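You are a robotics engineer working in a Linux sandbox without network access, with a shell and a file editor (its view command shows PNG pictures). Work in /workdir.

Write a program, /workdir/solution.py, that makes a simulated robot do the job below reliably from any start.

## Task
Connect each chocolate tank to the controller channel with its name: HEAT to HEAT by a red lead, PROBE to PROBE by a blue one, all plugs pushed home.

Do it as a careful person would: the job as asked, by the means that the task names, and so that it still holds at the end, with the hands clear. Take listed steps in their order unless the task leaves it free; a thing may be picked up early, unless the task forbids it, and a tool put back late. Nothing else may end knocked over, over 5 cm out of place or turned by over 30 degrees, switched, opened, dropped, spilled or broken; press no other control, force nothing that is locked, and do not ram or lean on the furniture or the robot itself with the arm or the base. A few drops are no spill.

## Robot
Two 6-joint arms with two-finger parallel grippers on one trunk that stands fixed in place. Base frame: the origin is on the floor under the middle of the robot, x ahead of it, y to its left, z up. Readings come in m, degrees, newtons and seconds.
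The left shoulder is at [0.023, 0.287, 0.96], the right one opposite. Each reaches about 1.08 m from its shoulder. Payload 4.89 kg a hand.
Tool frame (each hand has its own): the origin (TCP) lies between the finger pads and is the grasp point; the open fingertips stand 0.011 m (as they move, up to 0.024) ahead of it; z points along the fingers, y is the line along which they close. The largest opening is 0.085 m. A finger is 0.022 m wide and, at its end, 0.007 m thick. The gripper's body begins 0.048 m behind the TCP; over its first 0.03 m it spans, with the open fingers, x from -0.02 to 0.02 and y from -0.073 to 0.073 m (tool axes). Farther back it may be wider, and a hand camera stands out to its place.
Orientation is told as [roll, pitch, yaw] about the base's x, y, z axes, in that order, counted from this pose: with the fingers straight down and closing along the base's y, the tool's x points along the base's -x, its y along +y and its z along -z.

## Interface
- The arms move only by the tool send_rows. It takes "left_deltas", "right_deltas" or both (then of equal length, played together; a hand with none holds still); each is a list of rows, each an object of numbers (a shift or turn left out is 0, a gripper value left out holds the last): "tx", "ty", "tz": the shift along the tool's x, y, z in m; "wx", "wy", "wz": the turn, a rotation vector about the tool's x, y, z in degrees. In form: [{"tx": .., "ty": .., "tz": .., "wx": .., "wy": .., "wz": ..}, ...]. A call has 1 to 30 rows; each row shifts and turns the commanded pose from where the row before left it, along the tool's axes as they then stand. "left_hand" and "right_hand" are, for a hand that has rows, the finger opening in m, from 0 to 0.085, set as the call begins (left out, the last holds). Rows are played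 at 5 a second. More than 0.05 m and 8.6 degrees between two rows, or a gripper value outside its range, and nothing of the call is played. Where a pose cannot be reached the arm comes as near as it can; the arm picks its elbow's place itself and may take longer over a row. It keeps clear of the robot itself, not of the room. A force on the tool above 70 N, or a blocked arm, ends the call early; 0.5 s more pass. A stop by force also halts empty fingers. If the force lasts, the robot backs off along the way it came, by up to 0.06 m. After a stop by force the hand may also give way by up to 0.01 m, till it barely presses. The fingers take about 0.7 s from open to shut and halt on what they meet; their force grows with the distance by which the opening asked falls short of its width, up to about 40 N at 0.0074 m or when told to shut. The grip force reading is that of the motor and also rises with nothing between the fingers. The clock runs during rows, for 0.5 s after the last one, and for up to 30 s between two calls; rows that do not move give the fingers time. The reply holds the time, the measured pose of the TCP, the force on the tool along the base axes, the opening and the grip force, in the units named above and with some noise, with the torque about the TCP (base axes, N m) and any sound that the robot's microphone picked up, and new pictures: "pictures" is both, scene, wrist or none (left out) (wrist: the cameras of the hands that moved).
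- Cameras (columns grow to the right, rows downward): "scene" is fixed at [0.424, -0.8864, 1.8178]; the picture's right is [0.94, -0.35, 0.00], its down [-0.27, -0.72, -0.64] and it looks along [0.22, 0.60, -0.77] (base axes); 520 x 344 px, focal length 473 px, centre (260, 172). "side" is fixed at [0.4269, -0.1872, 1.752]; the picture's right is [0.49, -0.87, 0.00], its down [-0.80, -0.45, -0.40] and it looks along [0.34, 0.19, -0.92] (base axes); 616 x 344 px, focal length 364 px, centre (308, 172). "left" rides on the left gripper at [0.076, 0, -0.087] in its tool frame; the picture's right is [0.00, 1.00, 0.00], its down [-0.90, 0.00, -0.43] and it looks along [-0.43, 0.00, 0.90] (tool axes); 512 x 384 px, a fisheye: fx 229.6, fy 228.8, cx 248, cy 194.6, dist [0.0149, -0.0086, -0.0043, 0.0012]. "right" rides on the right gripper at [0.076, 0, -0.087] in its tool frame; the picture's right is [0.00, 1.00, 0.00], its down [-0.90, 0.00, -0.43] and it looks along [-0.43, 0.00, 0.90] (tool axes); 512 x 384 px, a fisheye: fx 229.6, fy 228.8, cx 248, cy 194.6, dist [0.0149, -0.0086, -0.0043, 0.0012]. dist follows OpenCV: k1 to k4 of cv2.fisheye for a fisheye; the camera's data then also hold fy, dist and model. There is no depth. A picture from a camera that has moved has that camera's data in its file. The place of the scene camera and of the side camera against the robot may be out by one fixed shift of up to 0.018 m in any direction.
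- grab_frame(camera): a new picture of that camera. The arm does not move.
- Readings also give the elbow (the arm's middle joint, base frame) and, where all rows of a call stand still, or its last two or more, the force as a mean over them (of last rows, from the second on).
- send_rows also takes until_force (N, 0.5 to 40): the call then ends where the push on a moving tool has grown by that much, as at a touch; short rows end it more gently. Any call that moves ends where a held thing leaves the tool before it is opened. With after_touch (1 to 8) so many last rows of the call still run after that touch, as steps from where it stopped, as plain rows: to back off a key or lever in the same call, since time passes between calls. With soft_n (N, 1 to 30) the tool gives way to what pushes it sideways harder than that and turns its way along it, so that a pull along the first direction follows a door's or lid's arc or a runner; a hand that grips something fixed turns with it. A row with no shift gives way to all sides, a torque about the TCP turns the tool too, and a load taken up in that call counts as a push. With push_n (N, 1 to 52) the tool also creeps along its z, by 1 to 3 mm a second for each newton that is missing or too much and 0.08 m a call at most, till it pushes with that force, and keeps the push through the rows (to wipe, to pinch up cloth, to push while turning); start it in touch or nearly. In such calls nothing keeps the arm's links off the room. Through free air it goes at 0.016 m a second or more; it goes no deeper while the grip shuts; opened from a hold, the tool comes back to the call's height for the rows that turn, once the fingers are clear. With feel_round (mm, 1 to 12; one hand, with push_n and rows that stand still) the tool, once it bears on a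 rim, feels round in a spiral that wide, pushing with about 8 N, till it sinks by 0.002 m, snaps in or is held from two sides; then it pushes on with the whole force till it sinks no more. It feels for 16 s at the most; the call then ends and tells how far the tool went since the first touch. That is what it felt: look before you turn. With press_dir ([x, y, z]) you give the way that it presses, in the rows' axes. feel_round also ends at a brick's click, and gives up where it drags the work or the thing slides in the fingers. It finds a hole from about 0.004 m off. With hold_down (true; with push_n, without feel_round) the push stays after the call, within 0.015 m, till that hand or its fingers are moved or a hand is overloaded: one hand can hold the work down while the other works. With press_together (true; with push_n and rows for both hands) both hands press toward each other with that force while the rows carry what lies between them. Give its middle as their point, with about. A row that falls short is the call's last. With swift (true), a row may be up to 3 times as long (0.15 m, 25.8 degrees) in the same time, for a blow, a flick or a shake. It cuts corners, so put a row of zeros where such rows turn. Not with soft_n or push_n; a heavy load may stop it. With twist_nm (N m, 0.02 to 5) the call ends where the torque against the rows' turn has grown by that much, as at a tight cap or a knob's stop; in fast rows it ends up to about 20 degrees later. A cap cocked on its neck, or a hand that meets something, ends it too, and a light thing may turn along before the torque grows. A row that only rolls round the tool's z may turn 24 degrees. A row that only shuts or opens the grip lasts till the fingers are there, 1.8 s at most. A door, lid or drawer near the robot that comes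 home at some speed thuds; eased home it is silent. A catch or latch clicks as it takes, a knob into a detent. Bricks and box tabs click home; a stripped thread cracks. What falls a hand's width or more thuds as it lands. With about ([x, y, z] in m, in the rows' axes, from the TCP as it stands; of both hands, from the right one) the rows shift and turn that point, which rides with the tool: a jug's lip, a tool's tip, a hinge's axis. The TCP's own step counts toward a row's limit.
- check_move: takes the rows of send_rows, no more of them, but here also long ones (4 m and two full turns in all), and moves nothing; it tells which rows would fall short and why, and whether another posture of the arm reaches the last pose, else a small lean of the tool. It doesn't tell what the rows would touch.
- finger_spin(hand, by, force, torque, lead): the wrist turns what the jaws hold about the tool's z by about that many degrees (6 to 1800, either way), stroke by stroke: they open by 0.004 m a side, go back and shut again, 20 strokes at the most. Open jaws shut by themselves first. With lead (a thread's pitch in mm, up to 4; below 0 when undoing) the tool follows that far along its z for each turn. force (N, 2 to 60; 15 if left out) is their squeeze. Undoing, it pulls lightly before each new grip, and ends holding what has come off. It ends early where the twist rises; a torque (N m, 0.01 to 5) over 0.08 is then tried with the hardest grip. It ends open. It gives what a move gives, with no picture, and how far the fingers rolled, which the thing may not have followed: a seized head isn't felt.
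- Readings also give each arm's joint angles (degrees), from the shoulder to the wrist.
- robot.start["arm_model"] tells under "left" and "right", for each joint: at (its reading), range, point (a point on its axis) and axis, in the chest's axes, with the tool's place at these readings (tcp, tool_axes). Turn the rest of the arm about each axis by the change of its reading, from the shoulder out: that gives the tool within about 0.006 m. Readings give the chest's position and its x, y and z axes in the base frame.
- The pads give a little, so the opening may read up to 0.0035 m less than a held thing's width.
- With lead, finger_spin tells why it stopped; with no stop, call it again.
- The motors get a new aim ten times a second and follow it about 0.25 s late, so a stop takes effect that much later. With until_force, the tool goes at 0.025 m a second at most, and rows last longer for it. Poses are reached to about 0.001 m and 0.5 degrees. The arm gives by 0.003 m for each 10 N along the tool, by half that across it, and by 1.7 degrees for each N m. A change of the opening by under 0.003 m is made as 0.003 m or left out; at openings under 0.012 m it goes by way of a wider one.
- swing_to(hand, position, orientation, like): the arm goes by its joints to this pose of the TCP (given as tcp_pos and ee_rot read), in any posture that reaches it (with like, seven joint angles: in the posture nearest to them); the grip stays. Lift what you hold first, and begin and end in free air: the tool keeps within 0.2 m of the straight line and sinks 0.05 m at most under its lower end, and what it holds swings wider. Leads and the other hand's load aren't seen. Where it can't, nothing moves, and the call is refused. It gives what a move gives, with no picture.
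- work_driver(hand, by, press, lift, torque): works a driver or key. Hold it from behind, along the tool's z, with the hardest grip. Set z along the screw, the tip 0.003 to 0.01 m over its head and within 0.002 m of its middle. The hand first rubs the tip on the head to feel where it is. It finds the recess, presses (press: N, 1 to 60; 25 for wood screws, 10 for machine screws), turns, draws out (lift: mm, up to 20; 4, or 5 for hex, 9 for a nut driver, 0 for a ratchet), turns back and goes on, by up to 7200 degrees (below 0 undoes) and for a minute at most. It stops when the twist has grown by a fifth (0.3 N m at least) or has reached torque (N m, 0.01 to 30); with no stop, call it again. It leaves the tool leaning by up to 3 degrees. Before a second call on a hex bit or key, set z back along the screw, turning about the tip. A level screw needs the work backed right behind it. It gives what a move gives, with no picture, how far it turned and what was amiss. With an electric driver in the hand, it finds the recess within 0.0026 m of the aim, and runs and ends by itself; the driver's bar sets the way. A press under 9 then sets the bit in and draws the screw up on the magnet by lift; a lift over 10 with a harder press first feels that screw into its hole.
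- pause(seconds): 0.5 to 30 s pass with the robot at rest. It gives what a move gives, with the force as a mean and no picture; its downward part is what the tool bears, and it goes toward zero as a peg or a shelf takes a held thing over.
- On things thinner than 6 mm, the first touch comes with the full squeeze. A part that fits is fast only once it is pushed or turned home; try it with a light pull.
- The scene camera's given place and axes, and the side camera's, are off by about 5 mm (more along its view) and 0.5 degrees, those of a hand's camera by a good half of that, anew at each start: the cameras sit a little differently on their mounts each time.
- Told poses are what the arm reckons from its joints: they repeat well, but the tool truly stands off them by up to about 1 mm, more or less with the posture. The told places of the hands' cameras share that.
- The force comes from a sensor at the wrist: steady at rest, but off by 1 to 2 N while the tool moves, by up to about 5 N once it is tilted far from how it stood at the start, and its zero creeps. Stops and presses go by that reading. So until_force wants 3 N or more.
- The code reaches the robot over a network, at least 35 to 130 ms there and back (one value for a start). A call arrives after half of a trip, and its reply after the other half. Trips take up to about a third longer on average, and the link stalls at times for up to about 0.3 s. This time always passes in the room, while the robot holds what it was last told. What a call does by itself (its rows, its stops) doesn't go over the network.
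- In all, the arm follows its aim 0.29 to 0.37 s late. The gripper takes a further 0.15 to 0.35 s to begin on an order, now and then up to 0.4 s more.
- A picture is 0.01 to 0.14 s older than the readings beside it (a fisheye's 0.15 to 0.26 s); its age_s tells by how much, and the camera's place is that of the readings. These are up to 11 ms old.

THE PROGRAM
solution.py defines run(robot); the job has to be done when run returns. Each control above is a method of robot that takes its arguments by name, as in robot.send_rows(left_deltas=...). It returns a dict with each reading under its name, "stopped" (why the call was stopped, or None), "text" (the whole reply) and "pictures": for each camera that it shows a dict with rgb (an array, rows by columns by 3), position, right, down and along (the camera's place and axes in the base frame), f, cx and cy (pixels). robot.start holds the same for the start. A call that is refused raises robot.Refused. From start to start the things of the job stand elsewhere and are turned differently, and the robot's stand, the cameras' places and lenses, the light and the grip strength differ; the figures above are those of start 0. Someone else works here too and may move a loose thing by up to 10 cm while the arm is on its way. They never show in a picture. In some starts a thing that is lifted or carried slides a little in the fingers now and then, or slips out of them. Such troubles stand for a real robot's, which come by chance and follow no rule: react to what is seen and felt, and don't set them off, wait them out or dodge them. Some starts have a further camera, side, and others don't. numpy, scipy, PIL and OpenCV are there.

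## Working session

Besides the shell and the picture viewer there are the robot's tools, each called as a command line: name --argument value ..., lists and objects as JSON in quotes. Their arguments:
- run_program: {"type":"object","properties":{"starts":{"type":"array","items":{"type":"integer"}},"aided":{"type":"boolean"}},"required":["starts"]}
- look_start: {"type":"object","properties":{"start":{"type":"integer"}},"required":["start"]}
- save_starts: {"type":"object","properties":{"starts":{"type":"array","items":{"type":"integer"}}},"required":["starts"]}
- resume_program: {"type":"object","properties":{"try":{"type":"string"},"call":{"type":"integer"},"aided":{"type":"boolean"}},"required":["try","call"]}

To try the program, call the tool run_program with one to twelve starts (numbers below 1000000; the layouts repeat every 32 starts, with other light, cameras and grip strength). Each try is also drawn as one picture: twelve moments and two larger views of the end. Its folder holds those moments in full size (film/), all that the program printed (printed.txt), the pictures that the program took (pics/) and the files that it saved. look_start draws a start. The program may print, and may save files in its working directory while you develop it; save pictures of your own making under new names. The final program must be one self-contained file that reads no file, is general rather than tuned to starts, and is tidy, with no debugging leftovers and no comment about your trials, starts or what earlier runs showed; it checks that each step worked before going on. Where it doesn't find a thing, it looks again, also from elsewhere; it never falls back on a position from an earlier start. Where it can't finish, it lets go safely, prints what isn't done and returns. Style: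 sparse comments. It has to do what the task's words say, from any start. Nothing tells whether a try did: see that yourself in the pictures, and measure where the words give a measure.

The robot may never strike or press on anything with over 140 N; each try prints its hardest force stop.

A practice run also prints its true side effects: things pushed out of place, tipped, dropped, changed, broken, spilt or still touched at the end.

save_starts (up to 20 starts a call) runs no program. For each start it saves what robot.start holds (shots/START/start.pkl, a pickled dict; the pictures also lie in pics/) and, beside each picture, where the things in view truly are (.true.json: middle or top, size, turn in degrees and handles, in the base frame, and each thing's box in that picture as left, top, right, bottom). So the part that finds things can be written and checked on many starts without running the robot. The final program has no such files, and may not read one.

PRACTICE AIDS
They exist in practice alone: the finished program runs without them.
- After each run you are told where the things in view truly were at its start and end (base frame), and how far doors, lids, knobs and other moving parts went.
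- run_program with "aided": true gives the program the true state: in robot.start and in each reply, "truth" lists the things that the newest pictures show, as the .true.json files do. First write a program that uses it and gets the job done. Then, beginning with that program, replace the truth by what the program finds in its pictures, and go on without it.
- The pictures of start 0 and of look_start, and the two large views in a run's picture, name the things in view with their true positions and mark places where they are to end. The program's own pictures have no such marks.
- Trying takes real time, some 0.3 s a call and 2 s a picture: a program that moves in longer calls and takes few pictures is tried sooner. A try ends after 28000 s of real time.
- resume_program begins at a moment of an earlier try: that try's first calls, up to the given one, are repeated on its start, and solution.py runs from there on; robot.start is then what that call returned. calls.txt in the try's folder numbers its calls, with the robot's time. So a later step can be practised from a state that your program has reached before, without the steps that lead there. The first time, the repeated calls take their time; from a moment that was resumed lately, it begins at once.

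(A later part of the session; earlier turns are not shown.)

```bash
cd /workdir && ls && wc -l src/*.py && cat src/a_base.py src/b_hand.py
```

```text
build.sh
dev
mont.py
pics
runs
shots
solution.py
src
src_v1
start0
tmp
  128 src/a_base.py
   87 src/b_hand.py
   74 src/c_sock.py
  165 src/d_plug.py
  141 src/e_survey.py
  372 src/z_job.py
  967 total
"""Connect each chocolate tank to its controller channel: HEAT by a red lead, PROBE by a blue one."""
import itertools
from dataclasses import dataclass, replace

import cv2
import numpy as np
from scipy import ndimage, optimize, sparse
from scipy.sparse.csgraph import dijkstra
from scipy.spatial.transform import Rotation

UP = np.array([0.0, 0.0, 1.0])
COLOURS = ("red", "blue")
OTHER = {"red": "blue", "blue": "red"}
PAIRINGS = (((0, 1), (2, 3)), ((0, 2), (1, 3)), ((0, 3), (1, 2)))

# The robot; points on the gripper are in the tool's frame.
CAMERA_PLACE = np.array([0.076, 0.0, -0.087])
CAMERA_ALONG = np.array([-0.43, 0.0, 0.90])
GRIPPER = np.array([(a * x, b * y, z) for a in (1, -1) for b in (1, -1) for x, y, z in (
    (0.011, 0.021, 0.024), (0.019, 0.04, -0.03), (0.02, 0.068, -0.06), (0.02, 0.068, -0.085), (0.04, 0.04, -0.1))]
    + [(0.1, y, z) for y in (0.025, -0.025) for z in (-0.07, -0.11)])
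FINGERTIP = 0.0235
WIDE = 0.085
SHOULDER = np.array([0.06, 0.42])
WRIST_BACK = 0.242

# The equipment.
BENCH_GUESS = 0.74
BOX_HEIGHT = 0.128
PANEL_HALF_WIDTH = 0.092
SOCKET_RISE = 0.0355
DISC_RADIUS = 0.0115
PLUG_HALF = {"red": 0.0075, "blue": 0.0065}
PIN_LENGTH = {"red": 0.0095, "blue": 0.014}
BODY_LENGTH = 0.031
PLUG_LENGTH = 0.041
CABLE_WIDTH = 0.004

# The handling.
LEAN = np.radians(15)
TOUCH_HEIGHT = 0.0251
GRIP_BACK = 0.0165
FINGER_GAP = 0.005
HOVER = 0.06
CARRY = 0.03
SEAT_FORCE = 22
SEARCH_MM = ((0, 0), (0, -1.8), (0, 1.8), (1.7, 0), (-1.7, 0), (0, -3.6), (0, 3.6))

# How far a plug may be off its guessed pose: mm ahead, left and up, degrees of yaw and rise.
LYING = np.array([10, 10, 0.2, 20, 0.5])
GRIPPED = np.array([8, 3, 0.05, 2, 0.3])
SEATED = np.array([6, 2, 0.05, 1, 0.2])


def heading(yaw, rise=0.0):
    return np.array([np.cos(yaw) * np.cos(rise), np.sin(yaw) * np.cos(rise), np.sin(rise)])


def frame(yaw, rise=0.0):
    """Columns: ahead, left, up."""
    ahead, left = heading(yaw, rise), heading(yaw + np.pi / 2)
    return np.column_stack([ahead, left, np.cross(ahead, left)])


def tool_axes(yaw, lean=LEAN):
    """Fingers down, their tips swung ahead by lean, closing across the heading yaw."""
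    return frame(yaw, lean) @ np.diag([-1.0, 1.0, -1.0])


def at_height(point, height):
    return np.array([point[0], point[1], height])


def tint(rgb, colour):
    """The share of that colour's plastic or print in a pixel; at most about 0 on wood or white."""
    red, green, blue = np.moveaxis(rgb / (rgb.sum(-1, keepdims=True) + 18), -1, 0)
    if colour == "red":
        return (red - green + 0.53 * (blue - green)) / 0.37
    return (blue - green) / 0.245


def greyness(rgb):
    """About 1 on the white labels, 0 on coloured or black things."""
    high, low = rgb.max(-1), rgb.min(-1)
    return np.clip((0.30 - (high - low) / (high + 1)) / 0.12, 0, 1) * np.clip((low - 45) / 20, 0, 1)


class View:
    """A picture of a hand's fisheye camera, placed with that hand's mount correction."""

    def __init__(self, picture, hand):
        self.hand = hand
        self.rgb = np.asarray(picture["rgb"], np.float32)
        self.told_place = np.array(picture["position"], float)
        self.told_axes = np.array([picture["right"], picture["down"], picture["along"]], float)
        self.focal = np.array([picture["f"], picture.get("fy", picture["f"])], float)
        self.centre = np.array([picture["cx"], picture["cy"]], float)
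        self.dist = np.array(picture.get("dist", np.zeros(4)), float)

    def pose(self, mount=None):
        mount = self.hand.mount if mount is None else mount
        return self.told_place + mount[:3] @ self.told_axes, cv2.Rodrigues(mount[3:])[0] @ self.told_axes

    @property
    def place(self):
        return self.pose()[0]

    def stretch(self, angle):
        square = angle * angle
        k1, k2, k3, k4 = self.dist
        return 1 + square * (k1 + square * (k2 + square * (k3 + square * k4)))

    def project(self, points, mount=None):
        place, axes = self.pose(mount)
        local = (np.asarray(points) - place) @ axes.T
        across = np.hypot(local[..., 0], local[..., 1]) + 1e-12
        angle = np.arctan2(across, local[..., 2])
        return self.centre + self.focal * local[..., :2] * (angle * self.stretch(angle) / across)[..., None]

    def lowered(self, point, height):
        """Where the line of sight through point is at that height."""
        sight = point - self.place
        return self.place + sight * (height - self.place[2]) / sight[2]

    def sample(self, points):
        pixels = self.project(points).astype(np.float32)
        grid = pixels.reshape(-1, pixels.shape[-2], 2)
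        return cv2.remap(self.rgb, grid, None, cv2.INTER_LINEAR).reshape(*pixels.shape[:-1], 3) * self.hand.balance


class Hand:
    """One arm. aim is its commanded pose, place the measured one, bench the bench's height by its own camera."""

    def __init__(self, robot, side):
        self.robot, self.side = robot, side
        self.sign = 1 if side == "left" else -1
        self.mount = np.zeros(6)
        self.balance = np.ones(3, np.float32)
        self.bench = BENCH_GUESS
        self.read(robot.start)
        self.resync()

    def read(self, reply):
        self.place = np.array(reply[self.side + "_tcp_pos"], float)
        turn = Rotation.from_euler("xyz", reply[self.side + "_ee_rot"], degrees=True)
        self.axes = turn.as_matrix() @ tool_axes(0, 0)
        self.opening = reply[self.side + "_gripper_width"]
        self.text = reply["text"]
        self.force = np.array(reply.get(self.side + "_mean force", reply[self.side + "_force"]), float)  # dev

    def resync(self):
        self.aim, self.aim_axes = self.place.copy(), self.axes.copy()

    def rows(self, waypoints, step):
        rows, place, axes = [], self.aim, self.aim_axes
        for next_place, next_axes in waypoints:
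            shift, turn = next_place - place, Rotation.from_matrix(axes.T @ next_axes).as_rotvec()
            count = int(max(1, np.ceil(np.linalg.norm(shift) / step), np.ceil(np.linalg.norm(turn) / 0.13)))
            for i in range(count):
                now = axes @ Rotation.from_rotvec(turn * i / count).as_matrix()
                values = np.concatenate([shift @ now, np.degrees(turn)]) / count
                rows.append(dict(zip(("tx", "ty", "tz", "wx", "wy", "wz"), values.tolist())))
            place, axes = next_place, next_axes
        return rows

    def follow(self, waypoints, step=0.045, rest=0, opening=None, **options):
        """Goes through the poses; False if it was stopped on the way."""
        rows = self.rows(waypoints, step) + [{}] * rest
        if opening is not None:
            options[self.side + "_hand"] = float(opening)
        for first in range(0, len(rows), 30):
            reply = self.robot.send_rows(**{self.side + "_deltas": rows[first:first + 30]}, **options)
            self.read(reply)
            if reply["stopped"]:
                if "as was asked" not in reply["stopped"]:  # dev
                    note("STOPPED", reply["stopped"], self.place)  # dev
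                self.resync()
                return False
        self.aim, self.aim_axes = waypoints[-1]
        if np.linalg.norm(self.place - self.aim) > 0.008:  # dev
            note("SHORT", self.side, self.aim, self.place, reply["text"][:200])  # dev
        return True

    def move(self, place, axes=None, **options):
        return self.follow([(np.array(place, float), self.aim_axes if axes is None else axes)], **options)

    def settle(self, place, axes, **options):
        """A move through free air that is corrected by the measured pose; False if it doesn't get there."""
        for _ in range(3):
            if not self.move(place, axes, rest=3, **options):
                return False
            error = np.linalg.norm(self.place - place)
            if error < 0.0012 and Rotation.from_matrix(self.axes.T @ axes).magnitude() < 0.015:
                break
            note("resettle", (self.place - place) * 1000, np.degrees(Rotation.from_matrix(self.axes.T @ axes).magnitude()))  # dev
            self.resync()
        return error < 0.003

    def jaws(self, opening):
        self.move(self.aim, rest=3, opening=opening)

    def rise(self):
        """Takes the gripper up above the boxes."""
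        clear = self.bench + BOX_HEIGHT + 0.035
        if self.aim[2] < clear:
            self.move(at_height(self.aim - 0.025 * heading(0), clear), step=0.025)

    def park(self):
        self.rise()
        self.move([0.62, self.sign * 0.42 - 0.03, 1.03], tool_axes(0, 0), opening=WIDE)

    def look(self):
        reply = self.robot.grab_frame(camera=self.side)
        keep(self, reply)  # dev
        return View(reply["pictures"][self.side], self)
```

```bash
cd /workdir && cat src/z_job.py
```

```text
def grasp_pose(point, yaw, bench):
    """The tool's pose with the fingertips on the bench, on both sides of point."""
    axes = tool_axes(yaw)
    return at_height(point - FINGERTIP * axes[:, 2], bench + TOUCH_HEIGHT), axes


def cable_to_come(socket, far_end):
    """Where the first part of a lead will lie once it is in that socket; far_end is its other plug."""
    near_end = socket.plug(BENCH_GUESS)
    knots = np.array([near_end.back(PLUG_LENGTH), near_end.back(0.2), far_end.back(0.18), far_end.back(PLUG_LENGTH)])
    share = np.linspace(0, 0.6, 40)[:, None]
    weights = np.array([1, 3, 3, 1]) * share ** np.arange(4) * (1 - share) ** np.arange(3, -1, -1)
    return np.concatenate([np.linspace(near_end.nose, knots[0], 6), weights @ knots])


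class Job:
    def __init__(self, hands, sockets):
        self.hands, self.sockets = hands, sockets
        self.sides = list(zip(hands, (sockets[:4], sockets[4:])))
        self.overviews = []

    def in_box(self, points, margin):
        for socket in self.sockets[::2]:
            ahead, left, up = ((points - socket.panel) @ frame(socket.yaw)).T
            low = up < BOX_HEIGHT - SOCKET_RISE + margin
            if np.any(low & (ahead > -margin) & (np.abs(left) < PANEL_HALF_WIDTH + margin)):
                return True
        return False

    def hidden(self, view, point):
        """Whether a box or a seated plug stands between the camera and that point of the bench."""
        sight = np.linspace(point, view.place, 150)
        seated = (s.plug(view.hand.bench).back(BODY_LENGTH / 2) for s in self.sockets if s.filled)
        return self.in_box(sight, 0.004) or any(np.linalg.norm(sight - p, axis=1).min() < 0.012 for p in seated)

    def fits(self, point, yaw):
        place, axes = grasp_pose(point, yaw, self.hands[0].bench)
        return not self.in_box(place + GRIPPER @ axes.T, 0.004)

    def free_yaw(self, point, yaw):
        """The heading nearest to yaw at which the gripper keeps off the boxes, or None."""
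        turns = np.radians([0, 10, -10, 20, -20, 30, -30]) * -np.copysign(1, yaw)
        return next((yaw + turn for turn in turns if self.fits(point, yaw + turn)), None)

    def work_with(self, *poses):
        """The hand that reaches the poses more easily; the other makes room."""
        def stretch(hand):
            wrists = (place - WRIST_BACK * axes[:, 2] for place, axes in poses)
            return max(np.linalg.norm(wrist[:2] - SHOULDER * [1, hand.sign]) for wrist in wrists)

        worker, idle = sorted(self.hands, key=stretch)
        idle.park()
        return worker

    def nearest_overview(self, plug):
        return min(self.overviews, key=lambda view: np.linalg.norm(view.place - plug.nose))

    def find_plugs(self, shift):
        """The loose plugs, the plainest first, from pictures that both hands take from above."""
        self.overviews, plugs = [], []
        for hand, own in self.sides:
            station = np.mean([s.place for s in own], 0) + [-0.15, 0.07 * hand.sign, 0.22] + shift * [1, hand.sign, 1]
            hand.move(station, tool_axes(0, 0), opening=WIDE, rest=3)
            view = hand.look()
            self.overviews.append(view)
            plugs += filter(None, (fit_plug(view, guess, LYING) for guess in spot_plugs(view, self.hidden)))
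        kept = []
        for plug in sorted(plugs, key=lambda p: -p.likeness):
            middle = plug.back(BODY_LENGTH / 2)
            if all(p.colour != plug.colour or np.linalg.norm(p.back(BODY_LENGTH / 2) - middle) > 0.012 for p in kept):
                kept.append(plug)
        return kept

    def assign(self, colour, plugs):
        """(plug, its socket, the lead's other plug) for the loose plugs of a colour; None if their number is off."""
        empty = [s for s in self.sockets if s.colour == colour and not s.filled]
        plugs = [p for p in plugs if p.colour == colour]
        if len(plugs) < len(empty) or any(p.likeness > 0.72 for p in plugs[len(empty):]):
            return None
        loose = sorted(plugs[:len(empty)], key=lambda p: -p.nose[1])
        waiting = {s.mate.plug(self.hands[0].bench): s for s in empty if s.mate.filled}
        ends = loose + list(waiting)
        pairs = [(0, 1)] if len(ends) == 2 else []
        if len(ends) == 4:
            pairs = pair_ends(self.overviews, colour, [end.back(PLUG_LENGTH + 0.004) for end in ends])
        untouched = [s for s in empty if not s.mate.filled and s.place[1] > s.mate.place[1]]
        orders = []
        for first, second in ((ends[a], ends[b]) for a, b in pairs):
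            if first in loose and second in waiting:
                orders.append((first, waiting[second], second))
            elif second in loose and untouched:
                socket = untouched.pop(0)
                orders += [(first, socket, second), (second, socket.mate, first)]
        return orders

    def trouble(self, order, orders):
        """Low for a plug that lies free and whose cable won't come to lie over the plugs that are still loose."""
        plug, socket, far_end = order
        point, cable = plug.back(GRIP_BACK), cable_to_come(socket, far_end)
        gaps = [np.linalg.norm((cable - other.back(GRIP_BACK))[:, :2], axis=1).min()
                for other, _, _ in orders if other not in (plug, far_end)]
        covering = sum(np.clip((0.05 - gap) / 0.03, 0, 1) for gap in gaps)
        crowded = min(crowding(strays(self.nearest_overview(plug), plug, point, plug.yaw, 0.004)) / 0.2, 1)
        cramped = not self.fits(point, plug.yaw)
        outer = abs(socket.place[1] - np.mean([s.place[1] for s in self.sockets]))
        note("   cost", self.sockets.index(socket), covering, crowded, cramped)  # dev
        return covering + 0.6 * crowded + 0.3 * cramped + 0.5 * socket.failures + 0.1 * (outer - socket.mate.filled)

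    def hover(self, hand, plug):
        """Looks at the plug from close by: the picture and the plug as it lies now, or None."""
        point, height = plug.back(GRIP_BACK), HOVER
        yaw = self.free_yaw(point, plug.yaw)
        if yaw is None:
            yaw, height = plug.yaw, BOX_HEIGHT + 0.01
        place, axes = grasp_pose(point, yaw, hand.bench)
        hand.follow([(place + (BOX_HEIGHT + 0.02) * UP, axes), (place + height * UP, axes)], step=0.035, rest=3,
                    opening=2 * (PLUG_HALF[plug.colour] + FINGER_GAP))
        view = hand.look()
        return view, fit_plug(view, replace(plug, nose=at_height(plug.nose, hand.bench + PLUG_HALF[plug.colour])), LYING)

    def entry(self, view, plug, point, yaw):
        """Where, from point, shut fingers come down past the cables that hang over it; None if none do."""
        hanging = strays(view, plug, point, yaw, 2 * PLUG_HALF[plug.colour])
        if crowding(hanging) < 0.03:
            return None
        ahead, left = np.mgrid[-36:37:2, -36:37:2].reshape(2, -1)
        blocked = cv2.blur(hanging.astype(np.float32), (21, 27))[ahead + 50, left + 50]
        cost = blocked + 0.002 * (np.hypot(ahead, left) - 0.5 * np.minimum(ahead, 0))
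        offsets = (frame(yaw) @ [ahead[i], left[i], 0] / 1000 for i in np.argsort(cost))
        return next((offset for offset in offsets if self.fits(point + offset, yaw)), None)

    def pinch(self, hand, view, plug, point, yaw, opening):
        """Brings the fingers down on both sides of point and shuts them; False if they don't get down."""
        place, axes = grasp_pose(point, yaw, hand.bench)
        entry = self.entry(view, plug, point, yaw)
        if entry is None:
            hand.move(place + 0.045 * UP, axes, opening=opening)
        else:
            note("ENTRY", entry @ frame(yaw) * 1000)  # dev
            over = place + (2 * PLUG_HALF[plug.colour] + 0.0025) * UP
            hand.move(place + entry + HOVER * UP, axes, opening=0.0, rest=3)
            if not hand.follow([(over + entry, axes), (over, axes)], step=0.004, until_force=4):
                return False
            hand.jaws(opening)
        if hand.move(place + 0.004 * UP, step=0.005, until_force=4):
            hand.move(place - 0.005 * UP, step=0.001, until_force=3.5)
        note("touch", (hand.place - place) * 1000)  # dev
        if hand.place[2] > place[2] + 0.005:
            return False
        hand.move(at_height(place, hand.place[2] + 0.0015), axes)
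        hand.jaws(0.0)
        return True

    def let_go(self, hand, opening=0.026):
        """Sets down what the hand holds, right below it."""
        hand.move(at_height(hand.aim, hand.bench + TOUCH_HEIGHT + 0.002), step=0.004, until_force=4)
        hand.jaws(opening)

    def pull_clear(self, hand, plug):
        """Draws a plug that can't be gripped where it lies to a freer place, by its cable."""
        view, plug = self.hover(hand, plug)
        if plug is None:
            return
        holds = []
        for k, (point, along) in list(enumerate(trace_cable(view, plug)))[1::2]:
            yaw = self.free_yaw(point, along)
            if yaw is not None:
                cable = Plug(plug.colour, point + 0.03 * heading(along), along)
                holds.append((crowding(strays(view, cable, point, yaw, 0.004)) + 0.005 * k, point, yaw, cable))
        if not holds:
            return
        _, point, yaw, cable = min(holds, key=lambda hold: hold[0])
        note("PULL", np.linalg.norm(point - plug.nose), np.degrees([yaw, plug.yaw]), [round(h[0], 2) for h in holds])  # dev
        if not self.pinch(hand, view, cable, point, yaw, 0.026):
            return
        overview, lane, reach = self.nearest_overview(plug), self.lane(), np.linalg.norm(point - plug.back(GRIP_BACK))
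        goals = [at_height([lane - back, plug.nose[1] + aside], point[2])
                 for back in (0.0, 0.025, 0.05) for aside in np.arange(-0.06, 0.061, 0.02)]

        def clutter(goal):
            spot = Plug(plug.colour, goal + GRIP_BACK * heading(yaw / 2), yaw / 2)
            near = strays(overview, spot, goal, yaw / 2, 0.004)
            return crowding(near) + near.mean() + abs(np.linalg.norm(goal - plug.back(GRIP_BACK)) - 0.055)

        place, axes = grasp_pose(min(goals, key=clutter) - reach * heading(yaw / 2), yaw / 2, hand.bench)
        lift = 0.008 * UP
        drawn = hand.aim + lift - 0.025 * heading(yaw)
        hand.follow([(drawn, hand.aim_axes), (place + lift, axes)], step=0.005, until_force=5)
        self.let_go(hand)

    def lane(self):
        """The x up to which the gripper is free of the boxes, however it is turned."""
        return min(s.place[0] for s in self.sockets) - 0.08

    def held(self, hand, grip, colour):
        """Looks at the gripped plug: the picture, and the plug unless it has slid or another cable lies on it."""
        view = hand.look()
        yaw = np.arctan2(-hand.axes[1, 0], -hand.axes[0, 0])
        expected = Plug(colour, hand.place + hand.axes @ grip, yaw)
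        plug = fit_plug(view, expected, GRIPPED)
        note("held", plug and ((plug.nose - expected.nose) @ frame(yaw) * 1000, np.degrees([plug.yaw - yaw, plug.rise]), round(float(plug.likeness), 2), round(float(plug.covered), 2)))  # dev
        if plug is None or np.linalg.norm(plug.nose - expected.nose) > 0.0028 or abs(plug.rise) > np.radians(5):
            return view, None
        return view, plug if plug.covered < 0.15 else None

    def take(self, hand, plug):
        """Grips the plug and lifts it; gives its nose in the tool's frame, or None with nothing held."""
        colour, half = plug.colour, PLUG_HALF[plug.colour]
        view, plug = self.hover(hand, plug)
        yaw = self.free_yaw(plug.back(GRIP_BACK), plug.yaw) if plug else None
        if yaw is None:
            note("NO PLUG or no room", plug)  # dev
            return None
        point, askew = plug.back(GRIP_BACK), abs(yaw - plug.yaw)
        note("hover", plug.nose, np.degrees([plug.yaw, askew]), plug.likeness, plug.covered)  # dev
        opening = (2 * half + 0.022 * np.sin(askew)) / np.cos(askew) + 2 * FINGER_GAP
        if not self.pinch(hand, view, plug, point, yaw, opening):
            return None
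        gripped = None
        if abs(hand.opening - 2 * half) < 0.0015:
            gripped = fit_plug(hand.look(), Plug(colour, point + GRIP_BACK * heading(yaw), yaw), GRIPPED)
        if gripped is None or abs((gripped.nose - point) @ heading(yaw) - GRIP_BACK) > 0.004:
            note("BAD GRIP", hand.opening, gripped)  # dev
            hand.jaws(opening)
            return None
        grip = (gripped.nose - hand.place) @ hand.axes
        note("grip", hand.opening, grip * 1000, np.degrees([gripped.yaw - yaw, gripped.rise]), gripped.likeness, gripped.covered)  # dev
        if hand.move(hand.aim + (SOCKET_RISE - half + CARRY) * UP, step=0.005, rest=3, until_force=5):
            if self.held(hand, grip, colour)[1]:
                return grip
        note("BAD LIFT")  # dev
        self.let_go(hand)
        return None

    def line_up(self, hand, grip, socket):
        """Carries the plug to its socket and looks at both: the tool's place with the plug home, or None."""
        ahead, left, _ = frame(socket.yaw).T
        axes, target = tool_axes(socket.yaw), socket.plug(hand.bench).nose
        inward = left * np.sign((socket.neighbour.place - socket.place) @ left)
        gates = [target - 0.026 * ahead + aside * inward + up * UP - axes @ grip
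                 for aside, up in ((0.046, CARRY), (0.035, CARRY + 0.03))]
        way = [(np.minimum(place, [self.lane(), np.inf, np.inf]), turn)
               for place, turn in ((hand.aim, hand.aim_axes), (gates[0], axes))]
        for gate in gates:
            if not hand.follow(way + [(gate, axes)], step=0.005, rest=3, until_force=6):
                note("CARRY STOPPED", hand.force)  # dev
                return None
            way = []
            view, plug = self.held(hand, grip, socket.colour)
            if plug is None:
                return None
            centre = fit_disc(view, socket.colour, target, socket.yaw)
            if centre is not None:
                centre = view.lowered(centre, target[2])
                note("socket", (centre - target) * 1000)  # dev
                return centre - axes @ ((plug.nose - hand.place) @ hand.axes)
            note("NO DISC")  # dev
        return None

    def push(self, hand, home, socket):
        """Pushes the gripped plug ahead; whether it went home."""
        ahead = heading(socket.yaw)
        hand.move(home + 0.012 * ahead, step=0.0015, until_force=SEAT_FORCE)
        note("push", (hand.place - home) @ frame(socket.yaw) * 1000, hand.force, "snap" in hand.text)  # dev
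        return "snap" in hand.text or (home - hand.place) @ ahead < 0.0015

    def insert(self, hand, grip, socket):
        home = self.line_up(hand, grip, socket)
        ahead, left, _ = frame(socket.yaw).T
        axes = tool_axes(socket.yaw)
        if home is not None:
            stand_off = (PIN_LENGTH[socket.colour] + 0.006) * ahead
            hand.move(home - stand_off + CARRY * UP, step=0.015)
            for aside, up in SEARCH_MM:
                aim = home + (aside * left + up * UP) / 1000
                if not hand.settle(aim - stand_off, axes, step=0.008):
                    break
                if self.push(hand, aim, socket):
                    hand.jaws(2 * (PLUG_HALF[socket.colour] + FINGER_GAP))
                    return True
            hand.move(home - stand_off, axes, step=0.005)
        hand.move(np.minimum(hand.aim, [self.lane() - 0.02, np.inf, np.inf]), step=0.005, until_force=6)
        self.let_go(hand)
        return False

    def press_home(self, hand, plug, socket):
        """Grips a plug that stands out of its socket and pushes it in."""
        place, axes = grasp_pose(plug.back(GRIP_BACK), socket.yaw, plug.nose[2] - PLUG_HALF[plug.colour] + 0.001)
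        opening = 2 * (PLUG_HALF[plug.colour] + FINGER_GAP)
        hand.move(place + 0.03 * UP, axes, step=0.015, opening=opening, rest=3)
        if hand.move(place, step=0.005, until_force=4):
            hand.jaws(0.0)
            self.push(hand, place + socket.plug(hand.bench).nose - plug.nose, socket)
            hand.jaws(opening)
        hand.move(hand.aim + 0.05 * UP, step=0.015)

    def inspect(self):
        """Looks at every socket from close by, pushes home what stands out and notes what isn't there."""
        for (hand, own), idle in zip(self.sides, self.hands[::-1]):
            idle.park()
            for first in own[::2]:
                place, axes = first.facing()
                hand.move(place + 0.06 * UP, axes)
                for last_look in (False, True):
                    hand.move(place, axes, step=0.02, opening=WIDE, rest=3)
                    view, proud = hand.look(), []
                    for socket in (first, first.neighbour):
                        seated = socket.plug(hand.bench)
                        plug = fit_plug(view, seated, SEATED, tail_only=True)
                        socket.filled = plug is not None
                        note("inspect", self.sockets.index(socket), plug and ((plug.nose - seated.nose) @ frame(socket.yaw) * 1000, round(float(plug.likeness), 2)))  # dev
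                        if plug and (seated.nose - plug.nose) @ heading(socket.yaw) > 0.002:
                            proud.append((plug, socket))
                    if last_look or not proud:
                        break
                    for plug, socket in proud:
                        self.press_home(hand, plug, socket)
                hand.rise()
            hand.park()

    def connect_one(self, orders):
        """Works on the most promising plug; whether it is now home."""
        plug, socket, _ = min(orders, key=lambda order: self.trouble(order, orders))
        note("ORDER", self.sockets.index(socket), plug.colour, plug.nose, np.degrees(plug.yaw), socket.failures)  # dev
        ends = (plug, socket.plug(BENCH_GUESS))
        hand = self.work_with(*(grasp_pose(end.back(GRIP_BACK), end.yaw, BENCH_GUESS) for end in ends))
        if self.free_yaw(plug.back(GRIP_BACK), plug.yaw) is None or socket.failures % 3 == 2:
            self.pull_clear(hand, plug)
        else:
            grip = self.take(hand, plug)
            socket.filled = grip is not None and self.insert(hand, grip, socket)
        socket.failures += not socket.filled
        hand.move(hand.aim + 0.03 * UP, step=0.015)
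        hand.rise()
        return socket.filled

    def connect(self):
        shifts = itertools.cycle(np.array([[0, 0, 0], [0.07, 0.08, 0.03], [-0.03, -0.04, 0.04], [0.05, 0.16, -0.02]]))
        shift, fruitless = next(shifts), 0
        for _ in range(45):
            if all(s.filled for s in self.sockets):
                self.inspect()
                if all(s.filled for s in self.sockets):
                    return
            plugs = self.find_plugs(shift)
            orders = [self.assign(colour, plugs) for colour in COLOURS]
            note("plugs", [(p.colour[0], *(p.nose[:2] * 1000).round().astype(int).tolist(), round(np.degrees(p.yaw)), round(float(p.likeness), 2)) for p in plugs], [o and len(o) for o in orders])  # dev
            known = [order for found in orders if found for order in found]
            if not known or (None in orders and fruitless < 2):
                shift, fruitless = next(shifts), fruitless + 1
                if fruitless % 4 == 2:
                    self.inspect()
            else:
                fruitless = 0 if self.connect_one(known) else fruitless + 1
            if fruitless > 14:
                return


def run(robot):
    hands = [Hand(robot, "left"), Hand(robot, "right")]
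    for hand in hands:
        hand.park()
    sockets = None
    for _ in range(3):
        sockets = sockets or survey(hands)
    job = Job(hands, sockets)
    job.connect()
    for hand in hands:
        hand.park()
    print("filled", [int(s.filled) for s in job.sockets], "failures", [s.failures for s in sockets])  # dev
```

```bash
cd /workdir && cat src/d_plug.py
```

```text
@dataclass(eq=False)
class Plug:
    """The nose is the middle of the body's front face; the pin points along the heading."""
    colour: str
    nose: np.ndarray
    yaw: float
    rise: float = 0.0
    likeness: float = 0.0
    covered: float = 0.0

    def back(self, distance):
        return self.nose - distance * heading(self.yaw, self.rise)

    def nudged(self, change):
        yaw, rise = np.radians(change[3:]) + [self.yaw, self.rise]
        return Plug(self.colour, self.nose + frame(self.yaw) @ change[:3] / 1000, yaw, rise)

    def parts(self):
        """Corners of the body, of the black strain relief and of the cable's first stretch."""
        angles = (np.arange(8) + 0.5) * np.pi / 4
        corner = PLUG_HALF[self.colour] / np.cos(np.pi / 8)
        rings = (((0, corner), (BODY_LENGTH - 0.003, corner), (BODY_LENGTH, 0.78 * corner)),
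                 ((BODY_LENGTH, 0.0044), (PLUG_LENGTH, 0.003)),
                 ((PLUG_LENGTH, 0.0021), (PLUG_LENGTH + 0.02, 0.0021)))
        parts = ([(-back, r * np.cos(a), r * np.sin(a)) for back, r in part for a in angles] for part in rings)
        return [self.nose + np.array(part) @ frame(self.yaw, self.rise).T for part in parts]


def outside(view, corners, pixels):
    """How many pixels each lies outside the outline of a convex solid."""
    points = view.project(corners)
    hull = points[cv2.convexHull(points.astype(np.float32), returnPoints=False)[:, 0]]
    sides = np.roll(hull, -1, 0) - hull
    normals = sides[:, ::-1] * [1, -1] / np.linalg.norm(sides, axis=1)[:, None]
    return (pixels @ normals.T - np.sum(hull * normals, 1)).max(-1)


def draw_plug(view, plug, pixels, blur):
    body, relief, cable = (0.5 - 0.5 * np.tanh(outside(view, part, pixels) / blur) for part in plug.parts())
    if (plug.nose - view.place) @ heading(plug.yaw) > BODY_LENGTH:
        return np.maximum(body * (1 - relief), cable)
    return np.maximum(body, cable * (1 - relief))


def fit_plug(view, guess, sway, tail_only=False):
    """Moves guess onto the plug in the picture; None if no such plug is there. Cables of the other colour may
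    lie over it: covered is the share of its body that they hide."""
    size = view.rgb.shape[1::-1]
    change = np.zeros(5)
    for blur, margin in ((2.0, 9), (1.0, 4)):
        body, relief, _ = guess.nudged(change).parts()
        solid = np.concatenate([body[8:] if tail_only else body, relief])
        points = view.project(solid)
        low, high = (np.clip(end, 0, size).astype(int) for end in (points.min(0) - margin, points.max(0) + margin))
        pixels = np.mgrid[low[0]:high[0], low[1]:high[1]].reshape(2, -1).T
        pixels = pixels[outside(view, solid, pixels) < margin]
        if len(pixels) < 50:
            return None
        rgb = view.rgb[pixels[:, 1], pixels[:, 0]] * view.hand.balance
        seen, other = (np.clip(tint(rgb, colour) / 0.95, 0, 1) for colour in (guess.colour, OTHER[guess.colour]))

        def misfit(trial, pixels=pixels, blur=blur, seen=seen, other=other):
            drawn = draw_plug(view, guess.nudged(trial), pixels, blur)
            return np.append((drawn * (1 - other) - seen) / 0.3, trial / sway)

        change = optimize.least_squares(misfit, change, x_scale=np.minimum(sway, 1), max_nfev=25, ftol=1e-4).x
    plug = guess.nudged(change)
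    whole = draw_plug(view, plug, pixels, blur)
    drawn = whole * (1 - other)
    plug.likeness = np.minimum(drawn, seen).sum() / max(np.maximum(drawn, seen).sum(), 1)
    plug.covered = np.mean((other > 0.5) * (whole > 0.8)) / max(np.mean(whole > 0.8), 0.01)
    return plug if plug.likeness > 0.55 and plug.covered < 0.65 else None


def bench_grid(height, step):
    xs, ys = np.arange(0.44, 1.05, step), np.arange(-0.75, 0.75, step)
    return np.stack([*np.meshgrid(xs, ys, indexing="ij"), np.full((len(xs), len(ys)), height)], -1)


def spot_plugs(view, hidden):
    """Rough loose plugs; hidden(view, point) tells where a box is seen instead of the bench."""
    step = 0.002
    grid = bench_grid(view.hand.bench + 0.007, step)
    rgb = view.sample(grid)
    bright = rgb.max(-1)
    black = np.clip((0.62 - bright / (cv2.medianBlur(bright.clip(0, 255).astype(np.uint8), 21) + 1.0)) / 0.25, 0, 1)
    offsets = np.mgrid[-15:16, -15:16].transpose(1, 2, 0) * step
    yaws = np.radians(np.arange(-180, 180, 10))
    found = []
    for colour in COLOURS:
        level, other = (np.clip(tint(rgb, c), 0, 1).astype(np.float32) for c in (colour, OTHER[colour]))
        inside = np.minimum(level + 0.6 * other, 1)
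        scores = []
        for yaw in yaws:
            ahead, left = np.moveaxis(offsets @ frame(yaw)[:2, :2], -1, 0)
            along, aside = np.abs(ahead) < 0.014, np.abs(left)
            body, flank = along & (aside < 0.0055), along & (aside > 0.010) & (aside < 0.016)
            relief = (np.abs(ahead + 0.021) < 0.004) & (aside < 0.003)
            scores.append(sum(weight * cv2.filter2D(layer, -1, mask / mask.sum())
                              for weight, layer, mask in ((1, inside, body), (-0.6, level, flank), (0.4, black, relief))))
        best = np.max(scores, 0) * (cv2.blur(level, (9, 9)) > 0.2)
        for i, j in zip(*np.nonzero((best == ndimage.maximum_filter(best, 15)) & (best > 0.7))):
            yaw = yaws[np.argmax([score[i, j] for score in scores])]
            if np.linalg.norm((grid[i, j] - view.place)[:2]) < 0.42 and not hidden(view, grid[i, j]):
                nose = grid[i, j] + heading(yaw) * BODY_LENGTH / 2
                nose[2] = view.hand.bench + PLUG_HALF[colour]
                found.append(Plug(colour, nose, yaw))
    return found


def pair_ends(views, colour, ends):
    """Which of four cable ends (points) belong together, by the cheapest paths along that colour."""
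    step = 0.002
    grid = bench_grid(views[0].hand.bench + 0.003, step)
    rgb = np.array([view.sample(grid) for view in views])
    own, other = (np.clip(tint(rgb, c).max(0) / 0.7, 0, 1) for c in (colour, OTHER[colour]))
    cost = (1 + 60 * (1 - np.maximum(own, 0.6 * other)) ** 2).ravel()
    index = np.arange(cost.size).reshape(own.shape)
    links = [(index[1:], index[:-1], 1), (index[:, 1:], index[:, :-1], 1),
             (index[1:, 1:], index[:-1, :-1], 2 ** 0.5), (index[1:, :-1], index[:-1, 1:], 2 ** 0.5)]
    first, second, length = (np.concatenate([np.broadcast_to(link[k], link[0].shape).ravel() for link in links])
                             for k in range(3))
    graph = sparse.csr_matrix((length * (cost[first] + cost[second]) / 2, (first, second)), (cost.size,) * 2)
    cells = []
    for end in ends:
        view = min(views, key=lambda v: np.linalg.norm(v.pose()[0] - end))
        cells.append(np.argmin(np.linalg.norm(grid - view.lowered(end, grid[0, 0, 2]), axis=-1)))
    ways = dijkstra(graph, directed=False, indices=cells)[:, cells]
    note('ways', colour, ways[np.triu_indices(4, 1)].round())  # dev
    return min(PAIRINGS, key=lambda pairs: sum(ways[p] for p in pairs))


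def strays(view, plug, point, yaw, lowest):
    """A map in millimetres (ahead, left; point in its middle) of where cables may be in the way of fingers
    that come down to the height lowest."""
    ahead, left = np.mgrid[-50:51, -50:51] / 1000
    heights = np.arange(lowest, SOCKET_RISE + 0.009, 0.003)
    points = np.array([at_height(point, view.hand.bench + height)
                       + np.stack([ahead - height * np.tan(LEAN), left, 0 * left], -1) @ frame(yaw).T
                       for height in heights])
    rgb, pixels = view.sample(points), view.project(points)
    itself = np.min([outside(view, part, pixels) for part in plug.parts()], 0) < 2
    return ((tint(rgb, OTHER[plug.colour]) > 0.45) | (tint(rgb, plug.colour) > 0.45) & ~itself).any(0)


def crowding(stray_map):
    """The share of the open fingers' way that is taken up."""
    return stray_map[38:63, 29:72].mean()


def trace_cable(view, plug):
    """Points and headings along the plug's cable, from the plug outwards."""
    point, yaw, path = at_height(plug.back(PLUG_LENGTH), view.hand.bench + CABLE_WIDTH), plug.yaw, []
    turns = np.radians(np.arange(-20, 21, 2))
    for _ in range(18):
        rays = np.array([point - np.outer(np.arange(0.004, 0.02, 0.002), heading(yaw + turn)) for turn in turns])
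        scores = np.clip(tint(view.sample(rays), plug.colour), 0, 1).mean(1) - 0.3 * np.abs(turns)
        if scores.max() < 0.25:
            break
        yaw += turns[np.argmax(scores)]
        point = point - 0.006 * heading(yaw)
        path.append((point, yaw))
    return path
```

```bash
cd /workdir && cat src/c_sock.py src/e_survey.py; cat dev/hooks.py dev/lg.sh dev/lv.py build.sh
```

```text
def spot_discs(view, height, span=((0.6, 1.05), (-0.75, 0.75))):
    """Rough places of socket discs at that height: (colour, place, score)."""
    xs, ys = (np.arange(low, high, 0.003) for low, high in span)
    grid = np.stack([*np.meshgrid(xs, ys, indexing="ij"), np.full((len(xs), len(ys)), height)], -1)

    def ring(radius, angles):
        return np.array([view.sample(grid + radius * np.array([0, np.cos(a), np.sin(a)]))
                         for a in np.radians(angles)])

    inner, outer = ring(0.0072, range(0, 360, 45)), ring(0.0175, range(-190, 11, 25))
    white = np.sort(greyness(outer), 0)[:5].mean(0)
    found = []
    for colour in COLOURS:
        inside = np.sort(tint(inner, colour), 0)[:5].mean(0) - tint(outer, colour).mean(0)
        score = cv2.GaussianBlur(inside * white, (0, 0), 0.8)
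        peaks = (score == ndimage.maximum_filter(score, 13)) & (score > 0.25)
        found += [(colour, grid[i, j], score[i, j]) for i, j in zip(*np.nonzero(peaks))]
    return found


def patch(view, origin, across, down, width, height, step):
    """Samples a plane: rows run along down and columns along across, both as (from, to) in metres."""
    columns, rows = np.arange(*width, step), np.arange(*height, step)
    points = origin + rows[:, None, None] * down + columns[None, :, None] * across
    return view.sample(points), points


def set_white(view, discs):
    ring = np.array([0.019 * np.array([0, np.cos(a), np.sin(a)]) for a in np.radians(range(-180, 1, 20))])
    view.hand.balance = np.ones(3, np.float32)
    white = np.median(view.sample(np.array([place + ring for _, place, _ in discs])).reshape(-1, 3), 0)
    view.hand.balance = (white.mean() / white).astype(np.float32)


def fit_disc(view, colour, guess, yaw, search=0.012):
    """Centre of the disc near guess, on the panel's plane through guess; None if not plainly seen."""
    reach = search + 0.018
    rgb, points = patch(view, guess, frame(yaw)[:, 1], UP, (-reach, reach), (-reach, reach), 0.001)
    distance = np.hypot(*np.mgrid[-17:18, -17:18])
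    inner, outer = (distance > 4) & (distance < 10), (distance > 13) & (distance < 17)
    kernel = (inner / inner.sum() - outer / outer.sum()).astype(np.float32)
    response = cv2.filter2D(np.clip(tint(rgb, colour), 0, 1), -1, kernel)[17:-17, 17:-17]
    guess = points[17:-17, 17:-17][np.unravel_index(np.argmax(response), response.shape)]

    angles = np.linspace(0, 2 * np.pi, 60, endpoint=False)
    spokes = np.column_stack([np.cos(angles), np.sin(angles)])
    radii = np.arange(0.006, 0.0175, 0.00025)
    plane, middle = frame(yaw)[:, 1:].T, np.zeros(2)
    for _ in range(4):
        rgb = view.sample(guess + (middle + spokes[:, None] * radii[:, None]) @ plane)
        level, white = tint(rgb, colour), greyness(rgb)
        rim = []
        for spoke, profile, grey in zip(spokes, level, white):
            peak = int(np.argmax(profile[:18]))
            clear = np.nonzero((profile < 0.3 * profile[peak]) & (np.arange(len(radii)) > peak))[0]
            if profile[peak] < 0.4 or not len(clear) or grey[clear[0]:clear[0] + 8].max() < 0.6:
                continue
            half = (profile[peak] + profile[clear[0]:clear[0] + 10].min()) / 2
            i = peak + int(np.argmax(profile[peak:] < half))
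            rim.append(middle + spoke * np.interp(half, profile[[i, i - 1]], radii[[i, i - 1]]))
        if len(rim) < 30:
            return None
        rim = np.array(rim) * 1000
        fit = optimize.least_squares(
            lambda c: np.append(np.hypot(*(rim - c[:2]).T) - c[2], 0.3 * (c[2] - DISC_RADIUS * 1000)),
            [*(middle * 1000), DISC_RADIUS * 1000], loss="cauchy", f_scale=0.25)
        shift, middle = np.linalg.norm(fit.x[:2] / 1000 - middle), fit.x[:2] / 1000
        if shift < 0.0002:
            break
    if np.sum(np.abs(fit.fun) < 0.6) < 36 or abs(fit.x[2] / 1000 / DISC_RADIUS - 1) > 0.2:
        return None
    return guess + middle @ plane


@dataclass(eq=False)
class Socket:
    colour: str
    place: np.ndarray
    yaw: float = 0.0
    neighbour: "Socket" = None
    mate: "Socket" = None
    filled: bool = False
    failures: int = 0

    @property
    def panel(self):
        return (self.place + self.neighbour.place) / 2

    def plug(self, bench):
        """The plug as it sits when it is home."""
        return Plug(self.colour, at_height(self.place, bench + SOCKET_RISE), self.yaw)

    def facing(self):
        """A pose of the tool from which the camera sees the whole panel between the open fingers."""
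        return self.panel - 0.055 * heading(self.yaw) + 0.075 * UP, tool_axes(self.yaw)

    def square_up(self):
        across = (self.place - self.neighbour.place) * np.sign(self.place[1] - self.neighbour.place[1])
        self.yaw = self.neighbour.yaw = np.arctan2(-across[0], across[1])


def find_sockets(hands):
    """The eight sockets from left to right, roughly."""
    sockets = []
    for x, y, z in ((0.68, 0.14, 0.96), (0.66, 0.24, 0.99), (0.70, 0.06, 0.94)):
        for hand in hands:
            hand.move([x, hand.sign * y - 0.05, z], tool_axes(0, np.radians(30)), opening=WIDE, rest=3)
            view = hand.look()
            discs = spot_discs(view, BENCH_GUESS + SOCKET_RISE)
            if discs:
                set_white(view, discs)
                discs = spot_discs(view, BENCH_GUESS + SOCKET_RISE)
            for colour, place, _ in sorted(discs, key=lambda disc: -disc[2]):
                if all(s.colour != colour or abs(s.place[1] - place[1]) > 0.06 for s in sockets):
                    sockets.append(Socket(colour, place))
            hand.park()
        sockets.sort(key=lambda s: -s.place[1])
        pairs = list(zip(sockets[::2], sockets[1::2]))
        if len(sockets) == 8 and all(a.colour != b.colour and np.linalg.norm(a.place - b.place) < 0.1 for a, b in pairs):
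            for a, b in pairs:
                a.neighbour, b.neighbour = b, a
                a.square_up()
            return sockets
        if len(sockets) >= 8:
            sockets = []
    return None


def calibrate(hand, own, sockets):
    """Finds the camera's mount and the places of the hand's own four sockets; gives the views that face its
    two panels, or None if the pictures disagree."""
    middle, views = np.mean([s.place for s in own], 0), []
    for yaw, lean, distance in ((0, 30, 0.36), (0, 42, 0.22), (-35, 28, 0.23), (0, 15, 0.25), (35, 28, 0.23)):
        axes = tool_axes(np.radians(yaw), np.radians(lean))
        place = middle - axes @ (CAMERA_PLACE + distance * CAMERA_ALONG)
        hand.move(at_height(place, max(place[2], middle[2] + 0.045)), axes, step=0.035, rest=3)
        views.append(hand.look())
    for socket in own[::2]:
        hand.move(*socket.facing(), step=0.035, rest=3)
        views.append(hand.look())
    hand.park()

    near = sorted((replace(s) for s in sockets), key=lambda s: np.linalg.norm(s.place - middle))[:6]
    places = np.array([s.place for s in near])
    for _ in range(3):
        sightings = []
        for view, (i, socket) in itertools.product(views, enumerate(near)):
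            sight = places[i] - view.place
            if sight @ heading(socket.yaw) > 0.45 * np.linalg.norm(sight):
                centre = fit_disc(view, socket.colour, places[i], socket.yaw)
                if centre is not None:
                    sightings.append((view, i, view.project(centre)))

        def misfit(millis, sightings=sightings, start=places):
            mount, points = millis[:6] / 1000, millis[6:].reshape(-1, 3) / 1000
            errors = [(view.project(points[i], mount) - pixel) / 0.2 for view, i, pixel in sightings]
            return np.concatenate(errors + [millis[:3] / 3, millis[3:6] / 5, (points - start).ravel() / 0.05])

        fit = optimize.least_squares(misfit, np.append(hand.mount, places) * 1000, loss="soft_l1")
        hand.mount, places = fit.x[:6] / 1000, fit.x[6:].reshape(-1, 3) / 1000
    agreed = [i for k, (_, i, _) in enumerate(sightings) if np.hypot(*fit.fun[2 * k:2 * k + 2]) < 4]
    index = [int(np.argmin([np.linalg.norm(s.place - socket.place) for s in near])) for socket in own]
    note("cal", hand.side, len(sightings), len(agreed), [agreed.count(i) for i in index], hand.mount * 1000, places[index] * 1000)  # dev
    if min(agreed.count(i) for i in index) < 4 or len(agreed) < 0.8 * len(sightings):
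        hand.mount = np.zeros(6)
        return None
    for socket, i in zip(own, index):
        socket.place = places[i]
    for socket in own:
        socket.square_up()
    hand.bench = np.mean([s.place[2] for s in own]) - SOCKET_RISE
    return views[-2:]


def read_name(view, socket):
    """The name printed over a panel's sockets, as a normalised picture."""
    rgb, _ = patch(view, socket.panel, -frame(socket.yaw)[:, 1], -UP, (-0.04, 0.04), (-0.084, -0.03), 0.0005)
    shade = rgb.max(-1) / np.percentile(rgb.max(-1), 75)
    blots, _ = ndimage.label(shade < 0.6)
    rim = np.concatenate([blots[0], blots[-1], blots[:, 0], blots[:, -1]])
    letters = [box for k, box in enumerate(ndimage.find_objects(blots), 1)
               if k not in rim and box[0].stop - box[0].start > 24]
    if not letters:
        return None
    rows, columns = (slice(min(box[k].start for box in letters), max(box[k].stop for box in letters)) for k in (0, 1))
    word = cv2.GaussianBlur(cv2.resize(shade[rows, columns], (64, 28), interpolation=cv2.INTER_AREA), (0, 0), 1.0)
    word = word.ravel() - word.mean()
    return word / np.linalg.norm(word)


def survey(hands):
    """The sockets, each with the one that its lead has to join it to; None if something wasn't plainly seen."""
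    sockets = find_sockets(hands)
    if sockets is None:
        return None
    views = []
    for hand, own in zip(hands, (sockets[:4], sockets[4:])):
        facing = calibrate(hand, own, sockets)
        if facing is None:
            return None
        views += facing
    names = [read_name(view, socket) for view, socket in zip(views, sockets[::2])]
    if any(name is None for name in names):
        return None
    worst, best = sorted((min(names[a] @ names[b] for a, b in pairs), pairs) for pairs in PAIRINGS)[1:]
    note("names", best, worst)  # dev
    if best[0] < worst[0] + 0.1:
        return None
    for a, b in best[1]:
        for first, second in itertools.product(sockets[2 * a:2 * a + 2], sockets[2 * b:2 * b + 2]):
            if first.colour == second.colour:
                first.mate, second.mate = second, first
    return sockets


import pickle, time
np.set_printoptions(precision=2, suppress=True, linewidth=250)
_LOG = []
_T0 = time.time()
def note(*a):
    with open("log.txt", "a") as f:
        print("[%d %d]" % (len(_LOG), time.time() - _T0), *[round(float(x), 4) if isinstance(x, (float, np.floating)) else x for x in a], file=f)
def heard(reply):
    return [l for l in reply["text"].split("\n") if "heard" in l]
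def keep(hand, reply):
    e = dict(side=hand.side, pic=reply["pictures"][hand.side], place=hand.place, axes=hand.axes, opening=hand.opening,
             mount=hand.mount.copy(), balance=hand.balance.copy(), bench=hand.bench, truth=reply.get("truth"), time=reply.get("time_s"))
    _LOG.append(None)
    with open("views.pkl", "ab") as f:
        pickle.dump(e, f)
#!/bin/bash
# usage: lg.sh run from to
grep -v -e '^ \[' -e ways -e ' cal ' -e names runs/$1/log.txt | awk -v a=$2 -v b=$3 '{n=substr($1,2)+0; if(n>=a && n<=b) print}' | sed -e 's/array(//g' -e 's/np.float[0-9]*(//g' -e 's/  */ /g' -e 's/^\[\([0-9]*\) [0-9]*\]/[\1]/' -e 's/\(\.[0-9][0-9][0-9]\)[0-9]*/\1/g' | cut -c1-${4:-200}
exec(open('/workdir/dev/off.py').read())
def note(*a): pass
def load(run):
    out=[]
    with open(f'/workdir/runs/{run}/views.pkl','rb') as f:
        while True:
            try: e=pickle.load(f)
            except EOFError: break
            h=FH(e['side']); h.mount,h.balance,h.bench,h.place,h.axes,h.opening=e['mount'],e['balance'],e['bench'],e['place'],e['axes'],e['opening']
            v=View(e['pic'],h); v.e=e; out.append(v)
    return out
def bgr(v): return np.ascontiguousarray(v.rgb[...,::-1].astype(np.uint8))
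if __name__=='__main__' and len(sys.argv)>2 and sys.argv[0].endswith('lv.py'):
    ims=[];lab=[]
    for a in sys.argv[2:]:
        run,ids=a.split(':'); V=load(run)
        for i in ids.split(','):
            ims.append(bgr(V[int(i)-1])); lab.append(f'{run} {i}')
    montage(ims,'/workdir/tmp/a.png',int(sys.argv[1]),1,lab)
#!/bin/bash
cd /workdir
if [ "$1" = final ]; then cat src/*.py | grep -v '# dev$' > solution.py; else cat src/*.py dev/hooks.py > solution.py; fi
python3 -c "import solution" && wc -l solution.py
```

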